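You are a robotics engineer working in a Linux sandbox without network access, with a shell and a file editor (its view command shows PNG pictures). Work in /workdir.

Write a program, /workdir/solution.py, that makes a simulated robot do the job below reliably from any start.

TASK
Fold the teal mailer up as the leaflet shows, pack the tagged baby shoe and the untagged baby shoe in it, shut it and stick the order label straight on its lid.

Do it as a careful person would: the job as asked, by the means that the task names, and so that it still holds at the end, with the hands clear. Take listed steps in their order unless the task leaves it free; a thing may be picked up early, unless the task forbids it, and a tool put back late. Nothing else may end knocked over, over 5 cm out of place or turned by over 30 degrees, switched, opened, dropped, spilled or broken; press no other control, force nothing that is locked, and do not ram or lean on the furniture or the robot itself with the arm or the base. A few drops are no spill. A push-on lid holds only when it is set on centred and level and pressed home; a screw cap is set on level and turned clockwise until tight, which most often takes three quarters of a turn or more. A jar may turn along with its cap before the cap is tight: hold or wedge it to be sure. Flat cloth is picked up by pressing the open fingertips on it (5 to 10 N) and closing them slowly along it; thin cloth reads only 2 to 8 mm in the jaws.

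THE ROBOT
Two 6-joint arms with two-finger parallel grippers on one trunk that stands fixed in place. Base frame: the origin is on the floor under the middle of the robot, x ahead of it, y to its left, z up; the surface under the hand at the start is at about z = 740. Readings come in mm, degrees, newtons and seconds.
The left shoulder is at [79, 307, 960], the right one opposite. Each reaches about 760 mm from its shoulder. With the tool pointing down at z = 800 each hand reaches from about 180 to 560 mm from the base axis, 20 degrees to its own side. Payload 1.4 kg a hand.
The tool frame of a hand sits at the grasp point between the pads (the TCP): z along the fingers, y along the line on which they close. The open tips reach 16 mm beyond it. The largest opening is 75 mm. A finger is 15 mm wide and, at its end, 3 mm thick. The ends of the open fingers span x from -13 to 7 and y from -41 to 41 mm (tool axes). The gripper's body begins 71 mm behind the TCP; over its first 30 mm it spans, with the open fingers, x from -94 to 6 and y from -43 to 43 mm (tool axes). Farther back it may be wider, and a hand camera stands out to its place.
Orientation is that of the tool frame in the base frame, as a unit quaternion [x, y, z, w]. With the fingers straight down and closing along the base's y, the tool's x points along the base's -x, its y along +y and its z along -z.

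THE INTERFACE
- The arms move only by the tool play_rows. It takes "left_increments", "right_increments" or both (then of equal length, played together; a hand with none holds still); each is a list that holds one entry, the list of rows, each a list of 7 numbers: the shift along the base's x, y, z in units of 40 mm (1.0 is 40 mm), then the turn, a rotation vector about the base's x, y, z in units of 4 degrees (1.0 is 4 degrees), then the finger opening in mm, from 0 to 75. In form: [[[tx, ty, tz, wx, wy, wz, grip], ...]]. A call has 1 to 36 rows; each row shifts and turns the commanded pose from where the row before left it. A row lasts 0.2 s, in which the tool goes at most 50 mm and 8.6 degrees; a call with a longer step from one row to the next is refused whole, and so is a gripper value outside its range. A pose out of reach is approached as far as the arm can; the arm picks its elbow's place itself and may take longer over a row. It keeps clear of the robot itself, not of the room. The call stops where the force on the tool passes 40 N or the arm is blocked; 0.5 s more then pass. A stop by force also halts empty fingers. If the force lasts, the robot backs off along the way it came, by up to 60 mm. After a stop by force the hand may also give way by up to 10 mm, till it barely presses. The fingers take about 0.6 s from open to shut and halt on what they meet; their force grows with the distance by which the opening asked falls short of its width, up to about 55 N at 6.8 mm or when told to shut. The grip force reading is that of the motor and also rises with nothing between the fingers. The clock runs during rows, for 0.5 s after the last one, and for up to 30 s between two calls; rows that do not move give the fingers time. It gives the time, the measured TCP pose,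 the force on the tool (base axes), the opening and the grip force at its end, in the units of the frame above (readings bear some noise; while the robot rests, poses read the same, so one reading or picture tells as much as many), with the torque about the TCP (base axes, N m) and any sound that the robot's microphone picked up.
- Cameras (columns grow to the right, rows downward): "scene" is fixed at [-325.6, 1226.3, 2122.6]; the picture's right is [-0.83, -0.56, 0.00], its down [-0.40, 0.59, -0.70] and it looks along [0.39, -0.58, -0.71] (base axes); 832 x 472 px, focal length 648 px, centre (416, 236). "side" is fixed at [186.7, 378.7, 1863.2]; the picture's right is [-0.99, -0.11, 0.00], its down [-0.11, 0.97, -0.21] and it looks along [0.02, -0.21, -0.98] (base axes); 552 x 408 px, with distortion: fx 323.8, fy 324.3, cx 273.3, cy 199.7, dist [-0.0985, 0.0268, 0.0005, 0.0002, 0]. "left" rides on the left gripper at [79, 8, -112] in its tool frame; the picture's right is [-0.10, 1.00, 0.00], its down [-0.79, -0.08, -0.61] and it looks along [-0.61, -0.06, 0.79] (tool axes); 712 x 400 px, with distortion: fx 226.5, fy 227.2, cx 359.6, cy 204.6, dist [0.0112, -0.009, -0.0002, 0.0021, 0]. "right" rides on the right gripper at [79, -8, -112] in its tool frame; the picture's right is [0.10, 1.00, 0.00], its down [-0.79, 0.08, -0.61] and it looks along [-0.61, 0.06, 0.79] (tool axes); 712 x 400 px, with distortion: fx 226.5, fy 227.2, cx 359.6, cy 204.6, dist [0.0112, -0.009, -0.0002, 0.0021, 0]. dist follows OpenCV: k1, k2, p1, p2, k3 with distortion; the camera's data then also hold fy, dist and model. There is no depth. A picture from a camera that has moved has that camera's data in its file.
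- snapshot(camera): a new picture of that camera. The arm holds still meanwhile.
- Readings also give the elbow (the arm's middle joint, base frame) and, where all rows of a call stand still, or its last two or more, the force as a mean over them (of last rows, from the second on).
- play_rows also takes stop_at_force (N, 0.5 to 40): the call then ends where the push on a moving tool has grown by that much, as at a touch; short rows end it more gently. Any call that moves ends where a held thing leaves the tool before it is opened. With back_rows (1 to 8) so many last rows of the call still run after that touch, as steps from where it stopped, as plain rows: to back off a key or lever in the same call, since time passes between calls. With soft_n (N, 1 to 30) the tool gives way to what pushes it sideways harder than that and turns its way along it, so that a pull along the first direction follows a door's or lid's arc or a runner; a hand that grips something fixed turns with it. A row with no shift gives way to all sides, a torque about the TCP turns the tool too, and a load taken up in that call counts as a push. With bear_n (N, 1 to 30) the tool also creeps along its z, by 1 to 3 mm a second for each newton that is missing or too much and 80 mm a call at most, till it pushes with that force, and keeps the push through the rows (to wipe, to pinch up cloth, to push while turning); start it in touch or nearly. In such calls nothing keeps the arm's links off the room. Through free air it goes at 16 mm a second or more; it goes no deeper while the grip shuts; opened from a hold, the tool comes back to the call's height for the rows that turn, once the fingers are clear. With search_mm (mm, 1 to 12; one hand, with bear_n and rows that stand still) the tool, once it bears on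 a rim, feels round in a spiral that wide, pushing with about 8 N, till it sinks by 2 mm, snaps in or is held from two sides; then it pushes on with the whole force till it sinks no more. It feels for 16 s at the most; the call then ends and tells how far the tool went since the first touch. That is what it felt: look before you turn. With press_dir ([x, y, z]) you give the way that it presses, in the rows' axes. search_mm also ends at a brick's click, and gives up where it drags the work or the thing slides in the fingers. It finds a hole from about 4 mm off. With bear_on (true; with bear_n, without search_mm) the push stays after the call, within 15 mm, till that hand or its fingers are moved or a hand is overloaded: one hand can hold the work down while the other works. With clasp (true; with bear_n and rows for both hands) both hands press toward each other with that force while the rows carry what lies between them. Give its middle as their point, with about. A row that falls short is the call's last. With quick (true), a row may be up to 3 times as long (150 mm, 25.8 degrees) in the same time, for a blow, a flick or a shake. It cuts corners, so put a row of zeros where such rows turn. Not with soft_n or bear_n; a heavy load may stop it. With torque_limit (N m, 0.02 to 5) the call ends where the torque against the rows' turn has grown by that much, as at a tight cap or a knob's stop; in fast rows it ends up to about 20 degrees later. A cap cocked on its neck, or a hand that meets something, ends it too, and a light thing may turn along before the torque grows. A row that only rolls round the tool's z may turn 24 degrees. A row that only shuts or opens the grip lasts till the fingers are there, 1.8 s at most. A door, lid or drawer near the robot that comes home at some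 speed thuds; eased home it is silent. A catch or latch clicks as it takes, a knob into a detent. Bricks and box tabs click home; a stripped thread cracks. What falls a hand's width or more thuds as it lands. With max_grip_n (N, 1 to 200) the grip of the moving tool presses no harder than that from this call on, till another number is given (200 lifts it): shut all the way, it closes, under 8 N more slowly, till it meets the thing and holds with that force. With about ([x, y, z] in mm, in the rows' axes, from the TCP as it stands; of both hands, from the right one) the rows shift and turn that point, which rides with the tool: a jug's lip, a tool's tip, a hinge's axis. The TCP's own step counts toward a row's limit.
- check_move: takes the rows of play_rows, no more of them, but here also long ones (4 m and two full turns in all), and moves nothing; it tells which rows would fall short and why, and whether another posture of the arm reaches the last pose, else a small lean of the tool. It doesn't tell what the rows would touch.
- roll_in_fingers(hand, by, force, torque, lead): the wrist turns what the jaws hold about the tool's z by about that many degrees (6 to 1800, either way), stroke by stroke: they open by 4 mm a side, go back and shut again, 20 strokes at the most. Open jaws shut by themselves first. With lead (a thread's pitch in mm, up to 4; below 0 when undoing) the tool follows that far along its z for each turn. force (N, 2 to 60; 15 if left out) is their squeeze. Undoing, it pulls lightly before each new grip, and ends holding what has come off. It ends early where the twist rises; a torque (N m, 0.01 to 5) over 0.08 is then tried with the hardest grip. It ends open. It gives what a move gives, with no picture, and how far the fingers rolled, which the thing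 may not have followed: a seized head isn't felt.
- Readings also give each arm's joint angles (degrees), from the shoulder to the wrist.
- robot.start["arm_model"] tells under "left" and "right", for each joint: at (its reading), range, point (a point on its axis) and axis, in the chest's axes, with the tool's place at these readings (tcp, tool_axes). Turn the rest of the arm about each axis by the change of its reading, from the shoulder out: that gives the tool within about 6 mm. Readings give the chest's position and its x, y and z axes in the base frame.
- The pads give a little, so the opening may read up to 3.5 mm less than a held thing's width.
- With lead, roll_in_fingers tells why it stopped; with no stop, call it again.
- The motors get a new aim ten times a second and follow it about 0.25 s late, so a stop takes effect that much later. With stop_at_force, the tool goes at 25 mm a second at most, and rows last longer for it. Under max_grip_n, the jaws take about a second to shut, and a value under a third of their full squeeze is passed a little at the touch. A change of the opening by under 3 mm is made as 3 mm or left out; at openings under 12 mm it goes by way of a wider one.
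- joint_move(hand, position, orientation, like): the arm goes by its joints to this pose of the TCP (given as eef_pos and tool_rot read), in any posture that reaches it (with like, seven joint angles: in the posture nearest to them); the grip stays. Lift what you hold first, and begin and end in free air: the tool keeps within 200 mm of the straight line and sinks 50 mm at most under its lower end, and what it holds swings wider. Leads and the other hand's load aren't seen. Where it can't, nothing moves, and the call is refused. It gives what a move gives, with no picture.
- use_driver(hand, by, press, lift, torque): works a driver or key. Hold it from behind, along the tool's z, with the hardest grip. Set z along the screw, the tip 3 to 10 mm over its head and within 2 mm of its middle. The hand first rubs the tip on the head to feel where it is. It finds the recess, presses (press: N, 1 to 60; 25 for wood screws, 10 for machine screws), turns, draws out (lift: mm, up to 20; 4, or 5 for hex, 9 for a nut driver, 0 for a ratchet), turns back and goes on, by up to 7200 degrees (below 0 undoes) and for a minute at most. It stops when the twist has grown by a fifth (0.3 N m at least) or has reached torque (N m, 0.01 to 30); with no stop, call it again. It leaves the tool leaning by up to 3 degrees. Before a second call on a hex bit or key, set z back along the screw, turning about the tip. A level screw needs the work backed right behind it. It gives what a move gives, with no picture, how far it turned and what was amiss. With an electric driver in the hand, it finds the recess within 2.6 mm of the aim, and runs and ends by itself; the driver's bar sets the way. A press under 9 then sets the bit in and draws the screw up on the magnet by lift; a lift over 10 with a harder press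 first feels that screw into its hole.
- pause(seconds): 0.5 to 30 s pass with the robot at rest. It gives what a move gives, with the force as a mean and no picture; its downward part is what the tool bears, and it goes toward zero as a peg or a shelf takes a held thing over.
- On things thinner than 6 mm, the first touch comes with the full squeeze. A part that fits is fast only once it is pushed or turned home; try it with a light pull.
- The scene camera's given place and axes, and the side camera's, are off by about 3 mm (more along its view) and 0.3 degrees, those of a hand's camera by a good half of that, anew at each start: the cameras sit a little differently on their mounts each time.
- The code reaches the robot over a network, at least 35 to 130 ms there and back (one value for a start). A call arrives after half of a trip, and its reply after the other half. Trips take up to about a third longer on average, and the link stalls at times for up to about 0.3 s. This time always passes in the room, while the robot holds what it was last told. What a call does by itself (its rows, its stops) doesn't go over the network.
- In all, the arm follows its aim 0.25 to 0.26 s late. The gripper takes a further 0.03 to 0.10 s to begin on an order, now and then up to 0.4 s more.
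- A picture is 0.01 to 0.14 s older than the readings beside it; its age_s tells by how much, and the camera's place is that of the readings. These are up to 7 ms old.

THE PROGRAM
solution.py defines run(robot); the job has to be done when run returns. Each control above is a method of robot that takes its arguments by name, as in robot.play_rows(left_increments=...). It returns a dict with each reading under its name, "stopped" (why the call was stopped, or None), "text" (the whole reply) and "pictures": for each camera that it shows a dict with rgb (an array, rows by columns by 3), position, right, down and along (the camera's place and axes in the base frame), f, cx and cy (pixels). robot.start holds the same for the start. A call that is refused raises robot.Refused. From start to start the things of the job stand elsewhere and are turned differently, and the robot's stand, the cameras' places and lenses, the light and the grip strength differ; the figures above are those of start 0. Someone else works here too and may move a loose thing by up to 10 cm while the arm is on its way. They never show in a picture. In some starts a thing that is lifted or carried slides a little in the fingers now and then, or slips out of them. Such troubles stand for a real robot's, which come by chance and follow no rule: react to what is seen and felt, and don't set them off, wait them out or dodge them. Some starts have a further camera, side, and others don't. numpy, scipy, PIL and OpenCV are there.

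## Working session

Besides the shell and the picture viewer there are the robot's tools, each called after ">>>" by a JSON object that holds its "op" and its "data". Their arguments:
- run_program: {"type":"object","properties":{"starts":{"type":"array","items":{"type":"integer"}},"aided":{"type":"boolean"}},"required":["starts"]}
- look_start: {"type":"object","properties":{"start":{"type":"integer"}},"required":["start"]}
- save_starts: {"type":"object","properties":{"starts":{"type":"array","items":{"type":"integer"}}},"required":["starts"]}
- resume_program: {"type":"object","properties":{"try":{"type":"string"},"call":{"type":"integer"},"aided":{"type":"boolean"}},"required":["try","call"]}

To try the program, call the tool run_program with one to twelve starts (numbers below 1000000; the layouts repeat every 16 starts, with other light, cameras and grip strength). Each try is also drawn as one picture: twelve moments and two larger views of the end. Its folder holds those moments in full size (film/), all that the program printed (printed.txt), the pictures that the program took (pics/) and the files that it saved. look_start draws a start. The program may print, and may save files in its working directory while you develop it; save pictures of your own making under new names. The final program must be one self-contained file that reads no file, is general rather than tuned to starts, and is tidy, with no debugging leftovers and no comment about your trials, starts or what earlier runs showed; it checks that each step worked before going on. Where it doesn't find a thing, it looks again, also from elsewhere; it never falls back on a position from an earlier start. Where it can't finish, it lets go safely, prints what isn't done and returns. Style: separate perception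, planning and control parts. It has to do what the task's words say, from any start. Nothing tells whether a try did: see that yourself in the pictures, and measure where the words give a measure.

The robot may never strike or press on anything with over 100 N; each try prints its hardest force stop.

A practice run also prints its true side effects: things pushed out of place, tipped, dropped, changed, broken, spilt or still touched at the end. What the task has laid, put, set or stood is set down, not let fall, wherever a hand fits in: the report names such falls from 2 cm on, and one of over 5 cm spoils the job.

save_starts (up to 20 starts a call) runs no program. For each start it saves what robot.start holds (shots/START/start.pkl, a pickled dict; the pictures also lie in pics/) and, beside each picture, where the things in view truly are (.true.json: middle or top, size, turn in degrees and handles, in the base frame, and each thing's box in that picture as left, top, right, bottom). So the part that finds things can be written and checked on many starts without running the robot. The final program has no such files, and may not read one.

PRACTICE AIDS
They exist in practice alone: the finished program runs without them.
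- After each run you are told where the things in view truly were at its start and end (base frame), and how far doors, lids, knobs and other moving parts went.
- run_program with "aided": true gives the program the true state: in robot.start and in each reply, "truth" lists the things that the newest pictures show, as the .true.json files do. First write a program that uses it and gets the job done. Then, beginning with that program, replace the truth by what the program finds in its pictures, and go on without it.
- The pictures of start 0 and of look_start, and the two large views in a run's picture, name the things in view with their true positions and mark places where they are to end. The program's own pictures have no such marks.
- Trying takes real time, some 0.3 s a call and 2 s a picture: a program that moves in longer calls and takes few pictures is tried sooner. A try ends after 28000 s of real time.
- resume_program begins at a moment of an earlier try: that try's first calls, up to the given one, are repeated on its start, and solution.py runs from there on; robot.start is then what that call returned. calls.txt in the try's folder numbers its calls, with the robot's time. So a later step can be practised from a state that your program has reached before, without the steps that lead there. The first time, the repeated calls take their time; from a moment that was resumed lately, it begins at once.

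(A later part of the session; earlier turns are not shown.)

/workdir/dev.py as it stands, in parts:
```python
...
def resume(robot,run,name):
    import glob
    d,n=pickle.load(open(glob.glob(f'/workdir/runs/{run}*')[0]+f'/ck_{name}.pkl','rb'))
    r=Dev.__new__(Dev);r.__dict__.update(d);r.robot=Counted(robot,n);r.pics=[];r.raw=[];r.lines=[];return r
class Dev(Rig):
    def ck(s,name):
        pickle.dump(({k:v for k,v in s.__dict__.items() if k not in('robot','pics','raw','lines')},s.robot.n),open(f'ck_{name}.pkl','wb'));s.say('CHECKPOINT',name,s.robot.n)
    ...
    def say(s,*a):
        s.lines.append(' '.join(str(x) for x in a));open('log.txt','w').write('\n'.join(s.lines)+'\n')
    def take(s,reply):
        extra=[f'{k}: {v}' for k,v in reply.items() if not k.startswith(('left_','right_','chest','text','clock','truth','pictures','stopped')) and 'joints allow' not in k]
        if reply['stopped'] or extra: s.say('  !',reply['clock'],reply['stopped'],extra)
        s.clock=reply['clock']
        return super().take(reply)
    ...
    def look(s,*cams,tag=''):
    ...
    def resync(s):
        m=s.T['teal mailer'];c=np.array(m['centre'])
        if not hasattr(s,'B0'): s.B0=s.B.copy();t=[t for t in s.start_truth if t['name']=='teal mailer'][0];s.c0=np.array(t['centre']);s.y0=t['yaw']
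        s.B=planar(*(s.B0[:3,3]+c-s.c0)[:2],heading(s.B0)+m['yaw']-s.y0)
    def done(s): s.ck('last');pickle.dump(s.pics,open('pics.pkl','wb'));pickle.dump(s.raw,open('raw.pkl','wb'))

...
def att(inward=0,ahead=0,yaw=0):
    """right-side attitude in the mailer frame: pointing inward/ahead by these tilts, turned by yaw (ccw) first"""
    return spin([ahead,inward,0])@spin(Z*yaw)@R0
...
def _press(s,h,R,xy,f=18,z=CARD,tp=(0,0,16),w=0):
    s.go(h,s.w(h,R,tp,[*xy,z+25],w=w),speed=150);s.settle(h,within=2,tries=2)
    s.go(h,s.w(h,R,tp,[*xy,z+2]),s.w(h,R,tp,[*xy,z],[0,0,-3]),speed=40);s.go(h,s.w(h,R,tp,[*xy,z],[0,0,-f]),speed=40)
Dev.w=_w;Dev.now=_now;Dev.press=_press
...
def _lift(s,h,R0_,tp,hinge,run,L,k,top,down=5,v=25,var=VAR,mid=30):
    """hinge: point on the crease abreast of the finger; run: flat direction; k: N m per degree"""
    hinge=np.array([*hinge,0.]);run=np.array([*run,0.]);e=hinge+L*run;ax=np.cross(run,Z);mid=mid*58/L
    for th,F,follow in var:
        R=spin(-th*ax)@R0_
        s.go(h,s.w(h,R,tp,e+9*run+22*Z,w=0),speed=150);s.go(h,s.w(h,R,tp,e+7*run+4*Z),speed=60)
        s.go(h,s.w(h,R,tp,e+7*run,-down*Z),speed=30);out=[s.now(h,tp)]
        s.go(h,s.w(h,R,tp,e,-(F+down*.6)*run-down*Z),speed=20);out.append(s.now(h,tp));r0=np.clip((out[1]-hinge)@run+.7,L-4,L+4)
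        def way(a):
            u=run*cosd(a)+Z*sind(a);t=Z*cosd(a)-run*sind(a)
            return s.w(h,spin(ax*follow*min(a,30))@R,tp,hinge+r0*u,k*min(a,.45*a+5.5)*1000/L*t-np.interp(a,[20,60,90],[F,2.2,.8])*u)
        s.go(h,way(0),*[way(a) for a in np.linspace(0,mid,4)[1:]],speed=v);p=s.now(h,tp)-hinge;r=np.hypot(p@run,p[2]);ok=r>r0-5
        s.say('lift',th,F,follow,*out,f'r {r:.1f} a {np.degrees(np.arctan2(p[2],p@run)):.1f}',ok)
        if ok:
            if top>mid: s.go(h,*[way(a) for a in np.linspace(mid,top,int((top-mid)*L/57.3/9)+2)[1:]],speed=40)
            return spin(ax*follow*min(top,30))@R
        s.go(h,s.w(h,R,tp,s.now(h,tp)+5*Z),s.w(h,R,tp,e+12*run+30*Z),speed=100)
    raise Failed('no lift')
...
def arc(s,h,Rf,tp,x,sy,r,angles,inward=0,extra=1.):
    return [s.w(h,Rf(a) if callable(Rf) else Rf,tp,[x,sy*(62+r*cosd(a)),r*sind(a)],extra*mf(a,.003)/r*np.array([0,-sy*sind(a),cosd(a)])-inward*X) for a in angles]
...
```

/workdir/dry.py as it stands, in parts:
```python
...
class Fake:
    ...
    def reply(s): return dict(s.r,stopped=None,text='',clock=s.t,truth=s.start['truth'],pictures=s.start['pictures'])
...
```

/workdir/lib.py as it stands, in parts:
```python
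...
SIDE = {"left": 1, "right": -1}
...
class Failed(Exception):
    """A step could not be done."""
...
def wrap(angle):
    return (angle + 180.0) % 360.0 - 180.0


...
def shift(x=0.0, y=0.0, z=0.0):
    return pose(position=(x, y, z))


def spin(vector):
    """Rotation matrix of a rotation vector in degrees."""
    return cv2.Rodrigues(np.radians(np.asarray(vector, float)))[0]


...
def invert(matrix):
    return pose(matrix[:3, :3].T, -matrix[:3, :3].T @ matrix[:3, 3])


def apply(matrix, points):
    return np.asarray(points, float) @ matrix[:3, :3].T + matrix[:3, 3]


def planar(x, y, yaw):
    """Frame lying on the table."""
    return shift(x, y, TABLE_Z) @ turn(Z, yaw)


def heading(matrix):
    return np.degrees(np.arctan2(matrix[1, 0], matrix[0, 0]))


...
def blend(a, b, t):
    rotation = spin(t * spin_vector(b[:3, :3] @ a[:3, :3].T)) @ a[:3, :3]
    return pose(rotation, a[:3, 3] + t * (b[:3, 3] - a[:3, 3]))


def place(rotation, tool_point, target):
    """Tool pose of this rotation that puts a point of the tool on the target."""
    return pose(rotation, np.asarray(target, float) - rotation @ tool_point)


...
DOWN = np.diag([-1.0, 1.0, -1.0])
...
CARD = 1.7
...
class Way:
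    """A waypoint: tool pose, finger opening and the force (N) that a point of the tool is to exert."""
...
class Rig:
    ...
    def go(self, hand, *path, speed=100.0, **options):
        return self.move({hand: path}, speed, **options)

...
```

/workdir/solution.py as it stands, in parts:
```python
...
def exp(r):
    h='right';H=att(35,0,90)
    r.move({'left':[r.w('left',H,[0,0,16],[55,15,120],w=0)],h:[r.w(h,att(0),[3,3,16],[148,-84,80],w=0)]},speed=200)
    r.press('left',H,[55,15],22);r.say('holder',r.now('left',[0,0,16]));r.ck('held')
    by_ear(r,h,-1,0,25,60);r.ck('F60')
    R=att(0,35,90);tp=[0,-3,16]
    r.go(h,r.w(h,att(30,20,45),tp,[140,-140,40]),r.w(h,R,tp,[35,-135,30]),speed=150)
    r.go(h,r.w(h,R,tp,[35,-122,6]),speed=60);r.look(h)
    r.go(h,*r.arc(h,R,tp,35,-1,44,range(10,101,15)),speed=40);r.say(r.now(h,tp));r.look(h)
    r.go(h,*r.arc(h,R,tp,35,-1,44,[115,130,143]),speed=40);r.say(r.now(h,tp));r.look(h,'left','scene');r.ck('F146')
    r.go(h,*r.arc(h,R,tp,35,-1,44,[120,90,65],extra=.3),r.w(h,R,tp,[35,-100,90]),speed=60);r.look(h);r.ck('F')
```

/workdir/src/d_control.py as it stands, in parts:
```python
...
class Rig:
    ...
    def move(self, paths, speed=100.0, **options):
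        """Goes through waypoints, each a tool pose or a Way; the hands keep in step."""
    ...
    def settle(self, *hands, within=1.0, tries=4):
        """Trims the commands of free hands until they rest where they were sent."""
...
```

>>> {"op": "run_program", "data": {"starts": [3], "aided": true}}

```text
start 3: the program crashed; ended at 33 s after 27 calls; force stops 1, the hardest at 40 N; side effects: mailer right front ear is still touched; picture: runs/028_start3/film.png
truly, at the start (base frame, mm): teal mailer middle [431.0, -43.0, 741.0], turned -87.0 degrees; tagged baby shoe middle [430.0, 258.0, 761.0], turned 87.0 degrees; teal mailer inside top [435.0, -43.0, 742.0], turned -87.0 degrees; untagged baby shoe middle [610.0, 205.0, 761.0], turned -59.0 degrees; order label middle [542.0, -427.0, 815.0], turned -55.0 degrees; teal mailer right front ear middle [347.0, -159.0, 741.0], turned to -0.0 degrees (shut 90.0, open 0.0); teal mailer left front ear middle [335.0, 63.0, 741.0], turned to -0.0 degrees (shut 90.0, open 0.0); teal mailer right wall top middle [439.0, -189.0, 741.0], turned to 0.0 degrees (shut 90.0, open 0.0); teal mailer right outer wall middle [437.0, -158.0, 741.0], turned to 0.0 degrees (shut 90.0, open 0.0); teal mailer right inner wall middle [440.0, -220.0, 741.0], turned to 0.0 degrees (shut 90.0, open 0.0); teal mailer left wall top middle [423.0, 103.0, 741.0], turned to 0.0 degrees (shut 90.0, open 0.0); teal mailer left inner wall middle [421.0, 134.0, 741.0], turned to 0.0 degrees (shut 90.0, open 0.0); teal mailer left outer wall middle [425.0, 72.0, 741.0], turned to 0.0 degrees (shut 90.0, open 0.0); teal mailer front wall middle [340.0, -48.0, 741.0], turned to 0.0 degrees (shut 90.0, open 0.0); teal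 mailer right back ear middle [526.0, -149.0, 741.0], turned to 0.0 degrees (shut 90.0, open 0.0); teal mailer left back ear middle [514.0, 73.0, 741.0], turned to 0.0 degrees (shut 90.0, open 0.0)
truly, at the end (base frame, mm): teal mailer middle [397.0, -68.0, 741.0], turned -87.0 degrees; tagged baby shoe middle [430.0, 258.0, 761.0], turned 87.0 degrees; teal mailer inside top [401.0, -68.0, 742.0], turned -87.0 degrees; untagged baby shoe middle [610.0, 205.0, 761.0], turned -59.0 degrees; order label middle [542.0, -427.0, 815.0], turned -55.0 degrees; teal mailer right front ear middle [313.0, -183.0, 747.0], turned to 11.6 degrees (shut 90.0, open 0.0); teal mailer left back ear middle [482.0, 46.0, 742.0], turned to 1.3 degrees (shut 90.0, open 0.0); teal mailer left outer wall middle [392.0, 46.0, 741.0], turned to 0.5 degrees (shut 90.0, open 0.0); teal mailer left wall top middle [391.0, 78.0, 741.0], turned to 0.0 degrees (shut 90.0, open 0.0); teal mailer right wall top middle [404.0, -215.0, 741.0], turned to -0.1 degrees (shut 90.0, open 0.0); teal mailer right outer wall middle [402.0, -183.0, 741.0], turned to 0.1 degrees (shut 90.0, open 0.0); teal mailer right inner wall middle [405.0, -245.0, 741.0], turned to -0.1 degrees (shut 90.0, open 0.0); teal mailer left inner wall middle [389.0, 109.0, 742.0], turned to 0.0 degrees (shut 90.0, open 0.0); teal mailer back wall middle [488.0, -64.0, 741.0], turned to -0.0 degrees (shut 90.0, open 0.0); teal mailer left lid wing middle [576.0, 39.0, 742.0], turned to 1.3 degrees (shut 90.0, open 0.0); teal mailer left front ear middle [303.0, 39.0, 742.0], turned to 0.9 degrees (shut 90.0, open 0.0)
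truly, parts that move: teal mailer right front ear turns from 90 (shut) to 0 (open) degrees: -0 at the start, -0 to 59.5 on the way, 11.6 at the end; teal mailer left front ear turns from 90 (shut) to 0 (open) degrees: -0 at the start, -0 to 4.1 on the way, 0.9 at the end; teal mailer right wall top turns from 90 (shut) to 0 (open) degrees: 0 at the start, -0.1 to 0 on the way, -0.1 at the end; teal mailer right outer wall turns from 90 (shut) to 0 (open) degrees: 0 at the start, -0.5 to 0.1 on the way, 0.1 at the end; teal mailer right inner wall turns from 90 (shut) to 0 (open) degrees: 0 at the start, -0.1 to 0 on the way, -0.1 at the end; teal mailer left wall top turns from 90 (shut) to 0 (open) degrees: 0 at the start, 0 to 0 on the way, 0 at the end; teal mailer left inner wall turns from 90 (shut) to 0 (open) degrees: 0 at the start, 0 to 0 on the way, 0 at the end; teal mailer left outer wall turns from 90 (shut) to 0 (open) degrees: 0 at the start, 0 to 4.6 on the way, 0.5 at the end
Traceback (most recent call last):
  File "solution.py", line 6, in run
    try: exp(r)
         ~~~^^^
  File "solution.py", line 22, in exp
    by_ear(r,h,-1,0,25,60);r.ck('F60')
    ~~~~~~^^^^^^^^^^^^^^^^
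  File "solution.py", line 17, in by_ear
    r.go(h,*r.arc(h,R,tp,92,sy,38,[top*.6,top*.3],extra=0),r.w(h,R,tp,[150,sy*115,10]),speed=60);r.look(h)
    ~~~~^^^^^^^^^^^^^^^^^^^^^^^^^^^^^^^^^^^^^^^^^^^^^^^^^^^^^^^^^^^^^^^^^^^^^^^^^^^^^^^^^^^^^^^^
  File "/workdir/lib.py", line 633, in go
    return self.move({hand: path}, speed, **options)
           ~~~~~~~~~^^^^^^^^^^^^^^^^^^^^^^^^^^^^^^^^
  File "/workdir/lib.py", line 630, in move
    return self.play(tracks, **options)
           ~~~~~~~~~^^^^^^^^^^^^^^^^^^^
  File "/workdir/lib.py", line 600, in play
    reply = self.take(self.robot.play_rows(**rows, **options))
  File "/workdir/dev.py", line 97, in take
    if s.warn>12: raise Failed('too many warnings')
                  ^^^^^^^^^^^^^^^^^^^^^^^^^^^^^^^^^
lib.Failed: too many warnings
```

```bash
cd /workdir && cat $(ls -d runs/* | tail -1)/log.txt
```

```text
holder [62.1  7.9  0.7]
CHECKPOINT held 5
  ! 12.0 stopped in row 1 (right hand): the force on the tool passed its limit at 40 N (the readings are from after the stop); the commanded pose is now the measured one ['stops so far: 1, the hardest at 40 N']
  ! 13.7 None ['stops so far: 1, the hardest at 40 N']
  ! 17.5 None ['stops so far: 1, the hardest at 40 N']
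lift -2 3.4 0.8 [149.3 -86.5  -0.4] [139.6 -85.1  -0.9] r 54.5 a 27.3 True
  ! 18.5 None ['stops so far: 1, the hardest at 40 N']
LOOK 0  [431.0, -40.0, 741.0] -88.0 tilt 0 {'Rfe': 8.3, 'F': 0.3}
  ! 19.8 None ['stops so far: 1, the hardest at 40 N']
  ! 23.4 None ['stops so far: 1, the hardest at 40 N']
  ! 24.4 None ['stops so far: 1, the hardest at 40 N']
LOOK 1  [431.0, -40.0, 741.0] -88.0 tilt 0 {'Rfe': 8.3, 'F': 0.3}
  ! 26.6 None ['stops so far: 1, the hardest at 40 N']
root [  92.1 -102.7   -2. ]
LOOK 2  [431.0, -40.0, 741.0] -89.0 tilt 0 {'Rfe': 41.5, 'F': 0.4}
  ! 27.7 None ['stops so far: 1, the hardest at 40 N']
15 [  86.1 -104.2    7.7]
LOOK 3  [430.0, -39.0, 744.0] -90.0 tilt 2 {'Rfe': 44.7, 'Lo': 1.9, 'Lbe': 1.8, 'F': 4.9, 'Lfe': 1.5}
  ! 28.8 None ['stops so far: 1, the hardest at 40 N']
30 [  84.5 -102.1   16.9]
LOOK 4  [430.0, -39.0, 748.0] -89.0 tilt 5 {'Rfe': 47.9, 'Lo': 4.6, 'Lbe': 4.4, 'B': 0.7, 'F': 6.1, 'Lfe': 4.1}
  ! 29.9 None ['stops so far: 1, the hardest at 40 N']
45 [ 85.1 -84.8  28.3]
LOOK 5  [427.0, -33.0, 745.0] -93.0 tilt 2 {'Rfe': 59.5, 'Lo': 2.1, 'Ro': -0.5, 'Lbe': 2.0, 'B': 1.1, 'Lfe': 0.9, 'F': 1.4}
  ! 31.0 None ['stops so far: 1, the hardest at 40 N']
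60 [ 83.8 -68.6  40.1]
LOOK 6  [425.0, -26.0, 741.0] -96.0 tilt 0 {'Rfe': 30.7, 'Lo': 0.5, 'Lbe': 1.3, 'F': 1.1, 'Lfe': 0.9}
  ! 33.4 None ['stops so far: 1, the hardest at 40 N']
CHECKPOINT last 27
```

```bash
cd /workdir && cut -c1-330 runs/028*/calls.txt | head -12
```

```text
1 3.8 s play_rows
2 5.2 s play_rows
3 6.1 s play_rows
4 7.5 s play_rows
5 9.1 s play_rows
6 10.1 s play_rows
7 11.1 s play_rows
8 12.0 s play_rows
9 13.7 s play_rows
10 17.5 s play_rows
11 18.5 s play_rows
12 18.6 s snapshot
```

View /workdir/runs/028_start3/film.png

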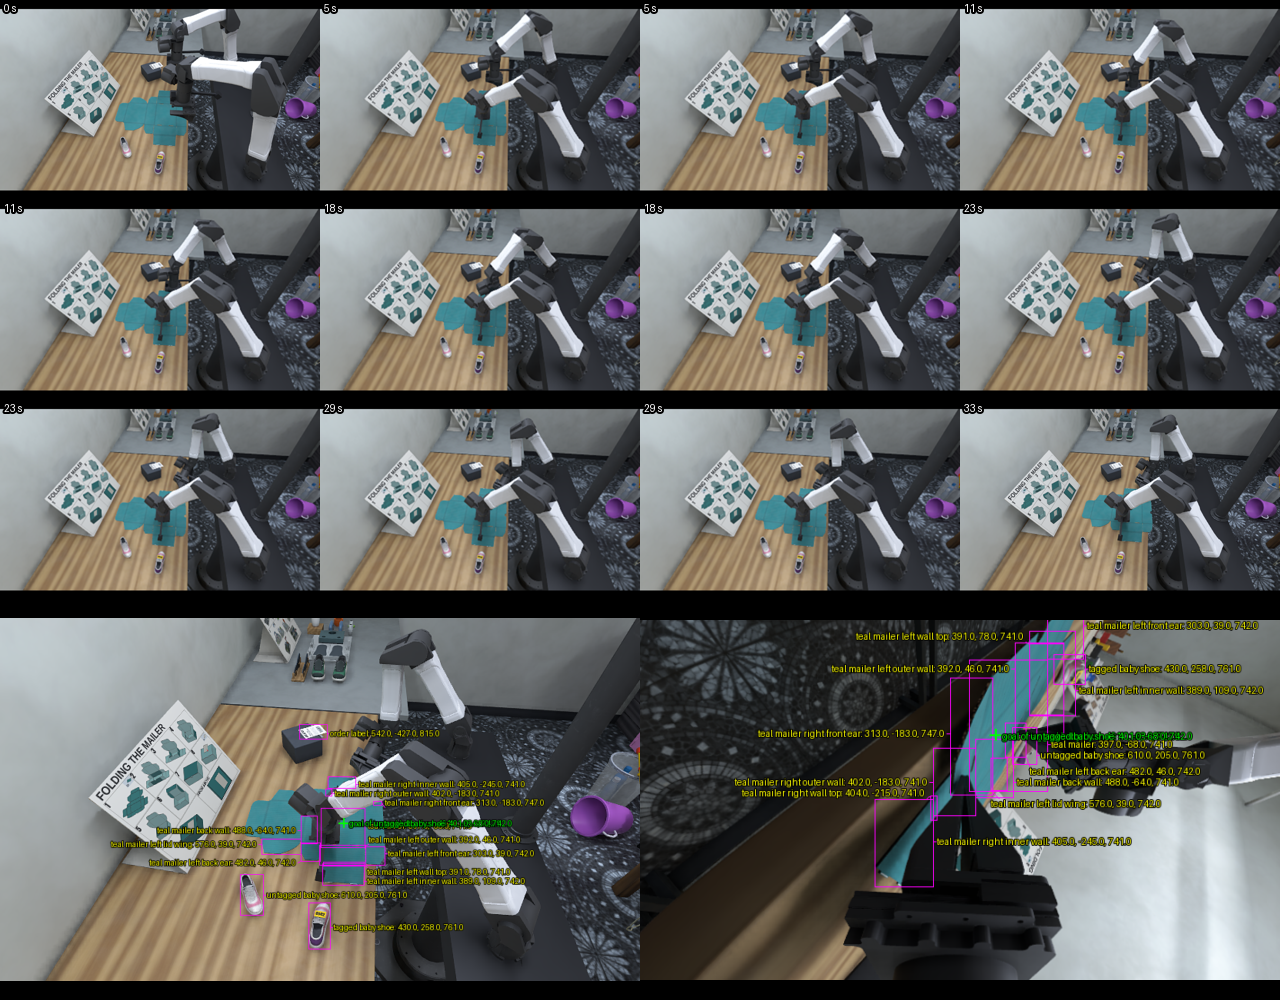

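```bash
cd /workdir && python3 - <<'EOF'
import re
s=open('dev.py').read()
s=s.replace("and 'joints allow' not in k]","and 'joints allow' not in k and 'stops so far' not in k]")
s=s.replace("if reply['stopped'] or extra: s.say('  !',reply['clock'],reply['stopped'],extra)","if reply['stopped'] or extra: s.say('  !',reply['clock'],reply['stopped'],extra,reply['left_force'],reply['right_force'])")
s=s.replace("s.go(h,s.w(h,R,tp,e+7*run,-down*Z),speed=30)","s.go(h,s.w(h,R,tp,e+7*run+1.5*Z),s.w(h,R,tp,e+7*run,-Z),s.w(h,R,tp,e+7*run,-2.5*Z),s.w(h,R,tp,e+7*run,-down*Z),speed=30)")
s=s.replace("s.go(h,s.w(h,R,tp,[*xy,z+2]),s.w(h,R,tp,[*xy,z],[0,0,-3]),speed=40);s.go(h,s.w(h,R,tp,[*xy,z],[0,0,-f]),speed=40)","s.go(h,s.w(h,R,tp,[*xy,z+3]),s.w(h,R,tp,[*xy,z],[0,0,-1]),s.w(h,R,tp,[*xy,z],[0,0,-3]),s.w(h,R,tp,[*xy,z],[0,0,-6]),s.w(h,R,tp,[*xy,z],[0,0,-f]),speed=40)")
open('dev.py','w').write(s)
s=open('solution.py').read()
s=s.replace("[55,15,120]","[45,15,120]").replace("H,[55,15],22","H,[45,15],22")
s=s.replace("[35,-135,30]","[45,-135,30]").replace("[35,-122,6]","[45,-122,6]").replace("tp,35,-1","tp,45,-1").replace("[35,-100,90]","[45,-100,90]")
open('solution.py','w').write(s)
EOF
python3 dry.py
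```

```text
dry: time 36 {'L27 hh': 14}
```

>>> {"op": "run_program", "data": {"starts": [3], "aided": true}}

```text
start 3: the program ran to its end; ended at 50 s after 39 calls; force stops 0; side effects: mailer is still touched; picture: runs/029_start3/film.png
truly, at the start (base frame, mm): teal mailer middle [431.0, -43.0, 741.0], turned -87.0 degrees; tagged baby shoe middle [430.0, 258.0, 761.0], turned 87.0 degrees; teal mailer inside top [435.0, -43.0, 742.0], turned -87.0 degrees; untagged baby shoe middle [610.0, 205.0, 761.0], turned -59.0 degrees; order label middle [542.0, -427.0, 815.0], turned -55.0 degrees; teal mailer right front ear middle [347.0, -159.0, 741.0], turned to -0.0 degrees (shut 90.0, open 0.0); teal mailer left front ear middle [335.0, 63.0, 741.0], turned to -0.0 degrees (shut 90.0, open 0.0); teal mailer right wall top middle [439.0, -189.0, 741.0], turned to 0.0 degrees (shut 90.0, open 0.0); teal mailer right outer wall middle [437.0, -158.0, 741.0], turned to 0.0 degrees (shut 90.0, open 0.0); teal mailer right inner wall middle [440.0, -220.0, 741.0], turned to 0.0 degrees (shut 90.0, open 0.0); teal mailer left wall top middle [423.0, 103.0, 741.0], turned to 0.0 degrees (shut 90.0, open 0.0); teal mailer left inner wall middle [421.0, 134.0, 741.0], turned to 0.0 degrees (shut 90.0, open 0.0); teal mailer left outer wall middle [425.0, 72.0, 741.0], turned to 0.0 degrees (shut 90.0, open 0.0); teal mailer front wall middle [340.0, -48.0, 741.0], turned to 0.0 degrees (shut 90.0, open 0.0); teal mailer right back ear middle [526.0, -149.0, 741.0], turned to 0.0 degrees (shut 90.0, open 0.0); teal mailer left back ear middle [514.0, 73.0, 741.0], turned to 0.0 degrees (shut 90.0, open 0.0)
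truly, at the end (base frame, mm): teal mailer middle [446.0, -45.0, 741.0], turned -79.0 degrees; tagged baby shoe middle [430.0, 258.0, 761.0], turned 87.0 degrees; teal mailer inside top [450.0, -44.0, 742.0], turned -79.0 degrees; untagged baby shoe middle [610.0, 205.0, 761.0], turned -59.0 degrees; order label middle [542.0, -427.0, 815.0], turned -55.0 degrees; teal mailer left outer wall middle [424.0, 68.0, 741.0], turned to 0.0 degrees (shut 90.0, open 0.0); teal mailer left wall top middle [418.0, 99.0, 741.0], turned to -0.0 degrees (shut 90.0, open 0.0); teal mailer front wall middle [365.0, -61.0, 761.0], turned to 44.2 degrees (shut 90.0, open 0.0); teal mailer back wall middle [535.0, -28.0, 741.0], turned to 0.0 degrees (shut 90.0, open 0.0); teal mailer left back ear middle [513.0, 81.0, 741.0], turned to 0.1 degrees (shut 90.0, open 0.0); teal mailer left front ear middle [345.0, 49.0, 760.0], turned to 0.0 degrees (shut 90.0, open 0.0); teal mailer right front ear middle [398.0, -158.0, 775.0], turned to 46.7 degrees (shut 90.0, open 0.0); teal mailer left inner wall middle [413.0, 129.0, 741.0], turned to -0.0 degrees (shut 90.0, open 0.0); teal mailer right outer wall middle [467.0, -158.0, 741.0], turned to 0.2 degrees (shut 90.0, open 0.0); teal mailer left lid wing middle [607.0, 87.0, 741.0], turned to 0.0 degrees (shut 90.0, open 0.0); teal mailer lid middle [623.0, -11.0, 741.0], turned to -0.0 degrees (shut 90.0, open 0.0)
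truly, parts that move: teal mailer right front ear turns from 90 (shut) to 0 (open) degrees: -0 at the start, -0 to 93.2 on the way, 46.7 at the end; teal mailer left front ear turns from 90 (shut) to 0 (open) degrees: -0 at the start, -0 to -0 on the way, 0 at the end; teal mailer right wall top turns from 90 (shut) to 0 (open) degrees: 0 at the start, 0 to 0 on the way, 0 at the end; teal mailer right outer wall turns from 90 (shut) to 0 (open) degrees: 0 at the start, 0 to 0.2 on the way, 0.2 at the end; teal mailer right inner wall turns from 90 (shut) to 0 (open) degrees: 0 at the start, 0 to 0 on the way, 0 at the end; teal mailer left wall top turns from 90 (shut) to 0 (open) degrees: 0 at the start, 0 to 0 on the way, -0 at the end; teal mailer left inner wall turns from 90 (shut) to 0 (open) degrees: 0 at the start, 0 to 0 on the way, -0 at the end; teal mailer left outer wall turns from 90 (shut) to 0 (open) degrees: 0 at the start, 0 to 0 on the way, 0 at the end
```

```bash
cd /workdir && cat $(ls -d runs/* | tail -1)/log.txt
```

```text
holder [50.4  9.4  0.5]
CHECKPOINT held 5
lift -2 3.4 0.8 [149.3 -86.3  -1.4] [139.6 -86.1  -1. ] r 57.4 a 28.3 True
LOOK 0  [431.0, -43.0, 741.0] -87.0 tilt 0 {'Rfe': 11.5}
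LOOK 1  [431.0, -43.0, 741.0] -87.0 tilt 0 {'Rfe': 11.5}
root [  91.7 -103.9   -2.6]
LOOK 2  [431.0, -43.0, 741.0] -87.0 tilt 0 {'Rfe': 44.8}
15 [  89.6 -102.7    4.4]
LOOK 3  [431.0, -43.0, 741.0] -87.0 tilt 0 {'Rfe': 49.5, 'F': 11.8}
30 [  89.9 -100.9   10.2]
LOOK 4  [431.0, -43.0, 741.0] -87.0 tilt 0 {'Rfe': 55.8, 'F': 19.7}
45 [ 87.4 -85.2  26.3]
LOOK 5  [431.0, -43.0, 741.0] -87.0 tilt 0 {'Rfe': 92.0, 'F': 10.6}
60 [ 85.8 -68.9  38.2]
LOOK 6  [431.0, -43.0, 741.0] -87.0 tilt 0 {'Rfe': 93.2, 'F': 9.4}
LOOK 7  [431.0, -43.0, 741.0] -87.0 tilt 0 {'Rfe': 47.6, 'F': 5.6}
CHECKPOINT F60 28
LOOK 8  [431.0, -43.0, 741.0] -87.0 tilt 0 {'F': 5.6, 'Rfe': 47.6}
[ 49.3 -56.6  40.2]
LOOK 9  [445.0, -45.0, 741.0] -79.0 tilt 0 {'F': 73.1, 'Rfe': 46.7}
[ 52.7 -45.4  10.2]
LOOK 10  [445.0, -45.0, 741.0] -79.0 tilt 0 {'F': 80.3, 'Rfe': 46.7}
CHECKPOINT F146 37
LOOK 13  [446.0, -45.0, 741.0] -79.0 tilt 0 {'F': 44.2, 'Rfe': 46.7}
CHECKPOINT F 39
CHECKPOINT last 39
```

```bash
cd /workdir && cat > solution.py <<'EOF'
import sys
sys.path.insert(0,'/workdir')
from dev import *
def run(robot):
    r=resume(robot,'029','held')
    try: exp(r)
    finally: r.done()
def RS(t,ps,ro): return spin(Y*(t-70))@spin(X*ro)@att(70)@spin(Y*-ps)
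def by_ear(r,h,sy,ahead,steps):
    tp=[3,3,16]
    R=r.lift(h,att(0,ahead),tp,[83.3,sy*84],[1,0],57.5,.001,30)
    r.go(h,r.w(h,R,tp,[140,sy*84,26]),r.w(h,R,tp,[165,sy*84,30]),speed=60);r.look(h)
    if r.ang.get('Rfe' if sy<0 else 'Rbe',99)<5: raise Failed('ear')
    tp=[0,-37.5,16];R=RS(69,30,0)
    r.go(h,r.w(h,att(35),tp,[170,sy*90,70],w=75),r.w(h,R,tp,[150,sy*95,30]),speed=150)
    r.go(h,r.w(h,R,tp,[148,sy*98,5]),speed=40)
    r.go(h,r.w(h,R,tp,[146,sy*98,2],[0,0,-1]),r.w(h,R,tp,[84,sy*104,2],[-1.5,0,-.5]),speed=40);r.say('root',r.now(h,tp));r.look(h)
    for a,t,ps,ro in steps:
        r.go(h,*r.arc(h,RS(t,ps,ro),tp,82,sy,44,[a],inward=2),speed=30);r.say(a,r.now(h,tp));r.look(h)
    r.go(h,*r.arc(h,R,tp,88,sy,44,[45,22],extra=0),r.w(h,R,tp,[165,sy*110,20]),speed=60);r.look(h)
def exp(r):
    h='right'
    by_ear(r,h,-1,0,[(15,69,30,0),(35,69,30,0),(55,69,30,0),(78,69,30,0)]);r.ck('F60')
    if r.ang.get('F',99)<20: return
    R=att(0,35,90);tp=[0,-3,16]
    r.go(h,r.w(h,att(30,20,45),tp,[140,-140,40],w=0),r.w(h,R,tp,[45,-135,30]),speed=150)
    r.go(h,r.w(h,R,tp,[45,-118,10]),speed=60);r.look(h)
    r.go(h,*r.arc(h,R,tp,45,-1,44,range(25,101,15)),speed=40);r.say(r.now(h,tp));r.look(h)
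    r.go(h,*r.arc(h,R,tp,45,-1,44,[115,130,143]),speed=40);r.say(r.now(h,tp));r.look(h,'left','scene');r.ck('F146')
    r.go(h,*r.arc(h,R,tp,45,-1,44,[120,90,65],extra=.3),r.w(h,R,tp,[45,-100,90]),speed=60);r.look(h);r.ck('F')
EOF
python3 dry.py
```

```text
dry: time 29 {'L17 mgr': 1, 'L19 mgr': 1, 'L29 hh': 14}
```

>>> {"op": "resume_program", "data": {"try": "029_start3", "call": 5, "aided": true}}

```text
start 3: the program ran to its end; ended at 51 s after 32 calls; force stops 0; side effects: mailer is still touched; picture: runs/030_start3/film.png
truly, at the start (base frame, mm): teal mailer middle [431.0, -43.0, 741.0], turned -87.0 degrees; tagged baby shoe middle [430.0, 258.0, 761.0], turned 87.0 degrees; teal mailer inside top [435.0, -43.0, 742.0], turned -87.0 degrees; untagged baby shoe middle [610.0, 205.0, 761.0], turned -59.0 degrees; order label middle [542.0, -427.0, 815.0], turned -55.0 degrees; teal mailer right front ear middle [347.0, -159.0, 741.0], turned to -0.0 degrees (shut 90.0, open 0.0); teal mailer left front ear middle [335.0, 63.0, 741.0], turned to -0.0 degrees (shut 90.0, open 0.0); teal mailer right wall top middle [439.0, -189.0, 741.0], turned to 0.0 degrees (shut 90.0, open 0.0); teal mailer right outer wall middle [437.0, -158.0, 741.0], turned to 0.0 degrees (shut 90.0, open 0.0); teal mailer right inner wall middle [440.0, -220.0, 741.0], turned to 0.0 degrees (shut 90.0, open 0.0); teal mailer left wall top middle [423.0, 103.0, 741.0], turned to 0.0 degrees (shut 90.0, open 0.0); teal mailer left inner wall middle [421.0, 134.0, 741.0], turned to 0.0 degrees (shut 90.0, open 0.0); teal mailer left outer wall middle [425.0, 72.0, 741.0], turned to 0.0 degrees (shut 90.0, open 0.0); teal mailer front wall middle [340.0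, -48.0, 741.0], turned to 0.0 degrees (shut 90.0, open 0.0); teal mailer right back ear middle [526.0, -149.0, 741.0], turned to 0.0 degrees (shut 90.0, open 0.0); teal mailer left back ear middle [514.0, 73.0, 741.0], turned to 0.0 degrees (shut 90.0, open 0.0)
truly, at the end (base frame, mm): teal mailer middle [439.0, -45.0, 741.0], turned -82.0 degrees; tagged baby shoe middle [430.0, 258.0, 761.0], turned 87.0 degrees; teal mailer inside top [443.0, -44.0, 742.0], turned -82.0 degrees; untagged baby shoe middle [610.0, 205.0, 761.0], turned -59.0 degrees; order label middle [542.0, -427.0, 815.0], turned -55.0 degrees; teal mailer left outer wall middle [424.0, 69.0, 741.0], turned to 0.0 degrees (shut 90.0, open 0.0); teal mailer front wall middle [359.0, -55.0, 762.0], turned to 48.4 degrees (shut 90.0, open 0.0); teal mailer left wall top middle [420.0, 100.0, 741.0], turned to -0.0 degrees (shut 90.0, open 0.0); teal mailer back wall middle [529.0, -33.0, 741.0], turned to 0.0 degrees (shut 90.0, open 0.0); teal mailer left back ear middle [513.0, 77.0, 741.0], turned to 0.1 degrees (shut 90.0, open 0.0); teal mailer left front ear middle [345.0, 55.0, 762.0], turned to 0.0 degrees (shut 90.0, open 0.0); teal mailer right front ear middle [383.0, -160.0, 771.0], turned to 29.3 degrees (shut 90.0, open 0.0); teal mailer left inner wall middle [416.0, 131.0, 741.0], turned to -0.0 degrees (shut 90.0, open 0.0); teal mailer right outer wall middle [454.0, -159.0, 741.0], turned to 0.2 degrees (shut 90.0, open 0.0); teal mailer left lid wing middle [608.0, 78.0, 741.0], turned to 0.0 degrees (shut 90.0, open 0.0); teal mailer lid middle [618.0, -21.0, 741.0], turned to -0.0 degrees (shut 90.0, open 0.0)
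truly, parts that move: teal mailer right front ear turns from 90 (shut) to 0 (open) degrees: -0 at the start, -0 to 61.1 on the way, 29.3 at the end; teal mailer left front ear turns from 90 (shut) to 0 (open) degrees: -0 at the start, -0 to -0 on the way, 0 at the end; teal mailer right wall top turns from 90 (shut) to 0 (open) degrees: 0 at the start, 0 to 0.6 on the way, 0.6 at the end; teal mailer right outer wall turns from 90 (shut) to 0 (open) degrees: 0 at the start, 0 to 0.2 on the way, 0.2 at the end; teal mailer right inner wall turns from 90 (shut) to 0 (open) degrees: 0 at the start, 0 to 0 on the way, -0 at the end; teal mailer left wall top turns from 90 (shut) to 0 (open) degrees: 0 at the start, 0 to 0 on the way, -0 at the end; teal mailer left inner wall turns from 90 (shut) to 0 (open) degrees: 0 at the start, 0 to 0 on the way, -0 at the end; teal mailer left outer wall turns from 90 (shut) to 0 (open) degrees: 0 at the start, 0 to 0.1 on the way, 0 at the end
```

```bash
cd /workdir && cat $(ls -d runs/* | tail -1)/log.txt
```

```text
lift -2 3.4 0.8 [149.4 -86.1  -1.1] [139.4 -85.9  -1.1] r 57.2 a 28.8 True
LOOK 0  [431.0, -43.0, 741.0] -87.0 tilt 0 {'Rfe': 8.9}
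root [  88.2 -104.3    0. ]
LOOK 1  [431.0, -43.0, 741.0] -87.0 tilt 0 {'Rfe': 22.4, 'F': 5.3}
15 [  86.4 -104.     4.9]
LOOK 2  [431.0, -43.0, 741.0] -87.0 tilt 0 {'Rfe': 31.0, 'F': 12.1}
35 [  86.8 -100.9   15.6]
LOOK 3  [431.0, -43.0, 741.0] -87.0 tilt 0 {'Rfe': 46.8, 'F': 26.4}
55 [ 86.6 -91.3  26.1]
LOOK 4  [431.0, -43.0, 741.0] -87.0 tilt 0 {'Rfe': 57.4, 'F': 46.2}
78 [ 87.2 -71.1  35.1]
LOOK 5  [431.0, -43.0, 741.0] -87.0 tilt 0 {'Rfe': 61.0, 'F': 78.3}
LOOK 6  [431.0, -43.0, 741.0] -87.0 tilt 0 {'Rfe': 29.6, 'F': 37.2}
CHECKPOINT F60 26
LOOK 7  [431.0, -43.0, 741.0] -87.0 tilt 0 {'F': 37.2, 'Rfe': 29.6}
[ 42.7 -60.7  38.6]
LOOK 8  [431.0, -43.0, 741.0] -87.0 tilt 0 {'F': 93.4, 'Rfe': 29.5, 'Rt': 0.3}
[ 53.1 -53.2   6.1]
LOOK 9  [438.0, -45.0, 741.0] -83.0 tilt 0 {'F': 79.7, 'Rfe': 29.4, 'Rt': 0.6}
CHECKPOINT F146 35
LOOK 12  [439.0, -45.0, 741.0] -82.0 tilt 0 {'F': 48.4, 'Rfe': 29.3}
CHECKPOINT F 37
CHECKPOINT last 37
```

```bash
cd /workdir
cat > solution.py <<'EOF'
import sys
sys.path.insert(0,'/workdir')
from dev import *
def run(robot):
    r=resume(robot,'030','F')
    try: exp(r)
    finally: r.done()
def exp(r):
    r.resync();h='left'
    r.off(h,70);H=att(35,0,90);R=att(0,35,90);tp=[0,-3,16];hp=[6,0,16]
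    r.move({h:[r.w(h,att(20,20,90),tp,[60,-100,100]),r.w(h,R,tp,[0,-135,60])],'right':[r.w('right',H,hp,[134,-40,100],w=75),r.w('right',H,hp,[136,-14,40])]},speed=150)
    r.press('right',H,[136,-14],22,tp=hp,w=75);r.say('holder',r.now('right',[6,37.5,16]),r.now('right',[6,-37.5,16]));r.look(h,'right');r.ck('held')
    x=-20
    r.go(h,r.w(h,R,tp,[x,-112,18]),speed=60)
    for A in ([35,50,65,80,92],[105,118],[130,143]):
        r.go(h,*r.arc(h,R,tp,x,-1,44,A),speed=40);r.say(r.now(h,tp));r.look(h,'right')
    r.ck('F146')
    r.go(h,*r.arc(h,R,tp,x,-1,44,[120,90,65],extra=.3),r.w(h,R,tp,[x,-100,90]),speed=60);r.look(h,'right')
    r.off('right',90);r.look('right');r.ck('F')
EOF
python3 dry.py
```

```text
dry: time 18 {'L11 hh': 15, 'L16 hh': -13, 'L18 hh': -7}
```

```bash
cd /workdir && sed -i 's/    x=-20/    x=8/; s/tp,\[0,-135,60\]/tp,[10,-135,60]/' solution.py && python3 dry.py
```

```text
dry: time 18 {'L11 hh': 15, 'L16 hh': 12, 'L18 hh': 15}
```

>>> {"op": "resume_program", "data": {"try": "030_start3", "call": 37, "aided": true}}

```text
start 3: the program ran to its end; ended at 73 s after 21 calls; force stops 0; side effects: none; picture: runs/031_start3/film.png
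truly, at the start (base frame, mm): teal mailer middle [431.0, -43.0, 741.0], turned -87.0 degrees; tagged baby shoe middle [430.0, 258.0, 761.0], turned 87.0 degrees; teal mailer inside top [435.0, -43.0, 742.0], turned -87.0 degrees; untagged baby shoe middle [610.0, 205.0, 761.0], turned -59.0 degrees; order label middle [542.0, -427.0, 815.0], turned -55.0 degrees; teal mailer right front ear middle [347.0, -159.0, 741.0], turned to -0.0 degrees (shut 90.0, open 0.0); teal mailer left front ear middle [335.0, 63.0, 741.0], turned to -0.0 degrees (shut 90.0, open 0.0); teal mailer right wall top middle [439.0, -189.0, 741.0], turned to 0.0 degrees (shut 90.0, open 0.0); teal mailer right outer wall middle [437.0, -158.0, 741.0], turned to 0.0 degrees (shut 90.0, open 0.0); teal mailer right inner wall middle [440.0, -220.0, 741.0], turned to 0.0 degrees (shut 90.0, open 0.0); teal mailer left wall top middle [423.0, 103.0, 741.0], turned to 0.0 degrees (shut 90.0, open 0.0); teal mailer left inner wall middle [421.0, 134.0, 741.0], turned to 0.0 degrees (shut 90.0, open 0.0); teal mailer left outer wall middle [425.0, 72.0, 741.0], turned to 0.0 degrees (shut 90.0, open 0.0); teal mailer front wall middle [340.0, -48.0, 741.0], turned to 0.0 degrees (shut 90.0, open 0.0); teal mailer right back ear middle [526.0, -149.0, 741.0], turned to 0.0 degrees (shut 90.0, open 0.0); teal mailer left back ear middle [514.0, 73.0, 741.0], turned to 0.0 degrees (shut 90.0, open 0.0)
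truly, at the end (base frame, mm): teal mailer middle [442.0, -30.0, 741.0], turned -86.0 degrees; tagged baby shoe middle [430.0, 258.0, 761.0], turned 87.0 degrees; teal mailer inside top [446.0, -29.0, 742.0], turned -86.0 degrees; untagged baby shoe middle [610.0, 205.0, 761.0], turned -59.0 degrees; order label middle [542.0, -427.0, 815.0], turned -55.0 degrees; teal mailer front wall middle [376.0, -35.0, 769.0], turned to 81.6 degrees (shut 90.0, open 0.0); teal mailer right wall top middle [453.0, -176.0, 741.0], turned to 0.6 degrees (shut 90.0, open 0.0); teal mailer right inner wall middle [455.0, -206.0, 741.0], turned to -0.0 degrees (shut 90.0, open 0.0); teal mailer right front ear middle [380.0, -145.0, 768.0], turned to -9.1 degrees (shut 90.0, open 0.0); teal mailer right outer wall middle [450.0, -144.0, 741.0], turned to -0.0 degrees (shut 90.0, open 0.0); teal mailer right back ear middle [539.0, -134.0, 741.0], turned to 0.0 degrees (shut 90.0, open 0.0); teal mailer left front ear middle [367.0, 76.0, 768.0], turned to -0.5 degrees (shut 90.0, open 0.0); teal mailer left outer wall middle [433.0, 85.0, 741.0], turned to 0.0 degrees (shut 90.0, open 0.0); teal mailer back wall middle [533.0, -23.0, 741.0], turned to -0.0 degrees (shut 90.0, open 0.0); teal mailer left wall top middle [431.0, 116.0, 741.0], turned to 0.0 degrees (shut 90.0, open 0.0); teal mailer right lid wing middle [632.0, -115.0, 741.0], turned to 0.2 degrees (shut 90.0, open 0.0)
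truly, parts that move: teal mailer right front ear turns from 90 (shut) to 0 (open) degrees: -0 at the start, -37.8 to 61.1 on the way, -9.1 at the end; teal mailer left front ear turns from 90 (shut) to 0 (open) degrees: -0 at the start, -6.4 to -0 on the way, -0.5 at the end; teal mailer right wall top turns from 90 (shut) to 0 (open) degrees: 0 at the start, 0 to 1.1 on the way, 0.6 at the end; teal mailer right outer wall turns from 90 (shut) to 0 (open) degrees: 0 at the start, -0.1 to 0.2 on the way, -0 at the end; teal mailer right inner wall turns from 90 (shut) to 0 (open) degrees: 0 at the start, 0 to 0 on the way, -0 at the end; teal mailer left wall top turns from 90 (shut) to 0 (open) degrees: 0 at the start, 0 to 0 on the way, 0 at the end; teal mailer left inner wall turns from 90 (shut) to 0 (open) degrees: 0 at the start, 0 to 0 on the way, 0 at the end; teal mailer left outer wall turns from 90 (shut) to 0 (open) degrees: 0 at the start, 0 to 0.3 on the way, 0 at the end
```

```bash
cd /workdir && cat $(ls -d runs/* | tail -1)/log.txt
```

```text
holder [138.2 -55.3  -2.7] [138.1  19.7  -3.6]
LOOK 0  [440.0, -36.0, 741.0] -84.0 tilt 0 {'Rt': 0.7, 'Rfe': 15.5, 'F': 46.0}
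CHECKPOINT held 43
[  8.  -57.2  46.6]
LOOK 2  [440.0, -36.0, 741.0] -84.0 tilt 0 {'Rt': 1.1, 'F': 92.6, 'Lo': 0.3, 'Rfe': 0.6}
[  7.8 -36.9  38.6]
LOOK 4  [440.0, -36.0, 741.0] -84.0 tilt 0 {'Rt': 1.0, 'F': 121.4, 'Rfe': -27.1, 'Lo': 0.3, 'Lbe': 0.3}
[  7.6 -25.4  28.1]
LOOK 6  [440.0, -36.0, 741.0] -84.0 tilt 0 {'F': 143.4, 'Rt': 1.0, 'Rfe': -37.8, 'Lfe': -4.5, 'Lbe': 0.3}
CHECKPOINT F146 53
LOOK 8  [440.0, -36.0, 741.0] -84.0 tilt 0 {'Rt': 1.0, 'Rfe': -37.7, 'F': 143.0, 'Lfe': -6.4}
LOOK 10  [442.0, -30.0, 741.0] -86.0 tilt 0 {'F': 81.6, 'Rt': 0.6, 'Rfe': -9.1, 'Lfe': -0.5}
CHECKPOINT F 58
CHECKPOINT last 58
```

```bash
cd /workdir
cat > solution.py <<'EOF'
import sys
sys.path.insert(0,'/workdir')
from dev import *
def run(robot):
    r=Dev(robot)
    try: exp(r)
    finally: r.done()
def slide(r,h,target,grab,f=8):
    tp=np.array([0,0,16.]);B=r.B;half=wrap(heading(target)-heading(B))/2
    G=invert(B)@place(spin(Z*(-half-SIDE[h]*20))@DOWN,tp,apply(B,[*grab,CARD]))
    r.go(h,Way(shift(z=40)@B@G,75),speed=200);r.settle(h,within=2,tries=2)
    r.go(h,Way(shift(z=3)@B@G),*[Way(B@G,push=(0,0,-k)) for k in (1,3,f)],speed=50)
    r.go(h,*[Way(blend(B,target,t)@G,push=(0,0,-f)) for t in np.linspace(0,1,7)[1:]],speed=60)
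    r.off(h,80);r.look(h,'scene');r.resync()
def exp(r):
    r.look('scene');r.resync()
    r.go('left',shift(0,60,0)@r['left'].goal)
    slide(r,'right',planar(390,0,180),(0,20));r.ck('turned')
EOF
python3 dry.py
```

```text
dry: time 10 {}
```

>>> {"op": "run_program", "data": {"starts": [3], "aided": true}}

```text
start 3: the program ran to its end; ended at 14 s after 8 calls; force stops 0; side effects: none; picture: runs/032_start3/film.png
truly, at the start (base frame, mm): teal mailer middle [431.0, -43.0, 741.0], turned -87.0 degrees; tagged baby shoe middle [430.0, 258.0, 761.0], turned 87.0 degrees; teal mailer inside top [435.0, -43.0, 742.0], turned -87.0 degrees; untagged baby shoe middle [610.0, 205.0, 761.0], turned -59.0 degrees; order label middle [542.0, -427.0, 815.0], turned -55.0 degrees; teal mailer right front ear middle [347.0, -159.0, 741.0], turned to -0.0 degrees (shut 90.0, open 0.0); teal mailer left front ear middle [335.0, 63.0, 741.0], turned to -0.0 degrees (shut 90.0, open 0.0); teal mailer right wall top middle [439.0, -189.0, 741.0], turned to 0.0 degrees (shut 90.0, open 0.0); teal mailer right outer wall middle [437.0, -158.0, 741.0], turned to 0.0 degrees (shut 90.0, open 0.0); teal mailer right inner wall middle [440.0, -220.0, 741.0], turned to 0.0 degrees (shut 90.0, open 0.0); teal mailer left wall top middle [423.0, 103.0, 741.0], turned to 0.0 degrees (shut 90.0, open 0.0); teal mailer left inner wall middle [421.0, 134.0, 741.0], turned to 0.0 degrees (shut 90.0, open 0.0); teal mailer left outer wall middle [425.0, 72.0, 741.0], turned to 0.0 degrees (shut 90.0, open 0.0); teal mailer front wall middle [340.0, -48.0, 741.0], turned to 0.0 degrees (shut 90.0, open 0.0); teal mailer right back ear middle [526.0, -149.0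, 741.0], turned to 0.0 degrees (shut 90.0, open 0.0); teal mailer left back ear middle [514.0, 73.0, 741.0], turned to 0.0 degrees (shut 90.0, open 0.0)
truly, at the end (base frame, mm): teal mailer middle [430.0, -24.0, 741.0], turned -89.0 degrees; tagged baby shoe middle [430.0, 258.0, 761.0], turned 87.0 degrees; teal mailer inside top [434.0, -24.0, 742.0], turned -89.0 degrees; untagged baby shoe middle [610.0, 205.0, 761.0], turned -59.0 degrees; order label middle [542.0, -427.0, 815.0], turned -55.0 degrees; teal mailer front wall middle [339.0, -25.0, 741.0], turned to 0.1 degrees (shut 90.0, open 0.0); teal mailer left outer wall middle [428.0, 91.0, 741.0], turned to 0.0 degrees (shut 90.0, open 0.0); teal mailer left front ear middle [339.0, 86.0, 741.0], turned to 0.0 degrees (shut 90.0, open 0.0); teal mailer back wall middle [521.0, -22.0, 741.0], turned to -0.0 degrees (shut 90.0, open 0.0); teal mailer right outer wall middle [431.0, -139.0, 741.0], turned to 0.0 degrees (shut 90.0, open 0.0); teal mailer right front ear middle [342.0, -136.0, 741.0], turned to 0.0 degrees (shut 90.0, open 0.0); teal mailer left wall top middle [428.0, 123.0, 741.0], turned to 0.0 degrees (shut 90.0, open 0.0); teal mailer right wall top middle [432.0, -170.0, 741.0], turned to 0.0 degrees (shut 90.0, open 0.0); teal mailer left back ear middle [518.0, 88.0, 741.0], turned to 0.0 degrees (shut 90.0, open 0.0); teal mailer left inner wall middle [428.0, 154.0, 741.0], turned to 0.0 degrees (shut 90.0, open 0.0); teal mailer right back ear middle [521.0, -133.0, 741.0], turned to 0.0 degrees (shut 90.0, open 0.0)
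truly, parts that move: teal mailer right front ear turns from 90 (shut) to 0 (open) degrees: -0 at the start, -0 to -0 on the way, 0 at the end; teal mailer left front ear turns from 90 (shut) to 0 (open) degrees: -0 at the start, -0 to -0 on the way, 0 at the end; teal mailer right wall top turns from 90 (shut) to 0 (open) degrees: 0 at the start, 0 to 0 on the way, 0 at the end; teal mailer right outer wall turns from 90 (shut) to 0 (open) degrees: 0 at the start, 0 to 0 on the way, 0 at the end; teal mailer right inner wall turns from 90 (shut) to 0 (open) degrees: 0 at the start, 0 to 0 on the way, 0 at the end; teal mailer left wall top turns from 90 (shut) to 0 (open) degrees: 0 at the start, 0 to 0 on the way, 0 at the end; teal mailer left inner wall turns from 90 (shut) to 0 (open) degrees: 0 at the start, 0 to 0 on the way, 0 at the end; teal mailer left outer wall turns from 90 (shut) to 0 (open) degrees: 0 at the start, 0 to 0 on the way, 0 at the end
```

```bash
cd /workdir && cat $(ls -d runs/* | tail -1)/log.txt
```

```text
LOOK 0  [431.0, -43.0, 741.0] -87.0 tilt 0 {}
LOOK 1  [430.0, -24.0, 741.0] -89.0 tilt 0 {}
CHECKPOINT turned 8
CHECKPOINT last 8
```

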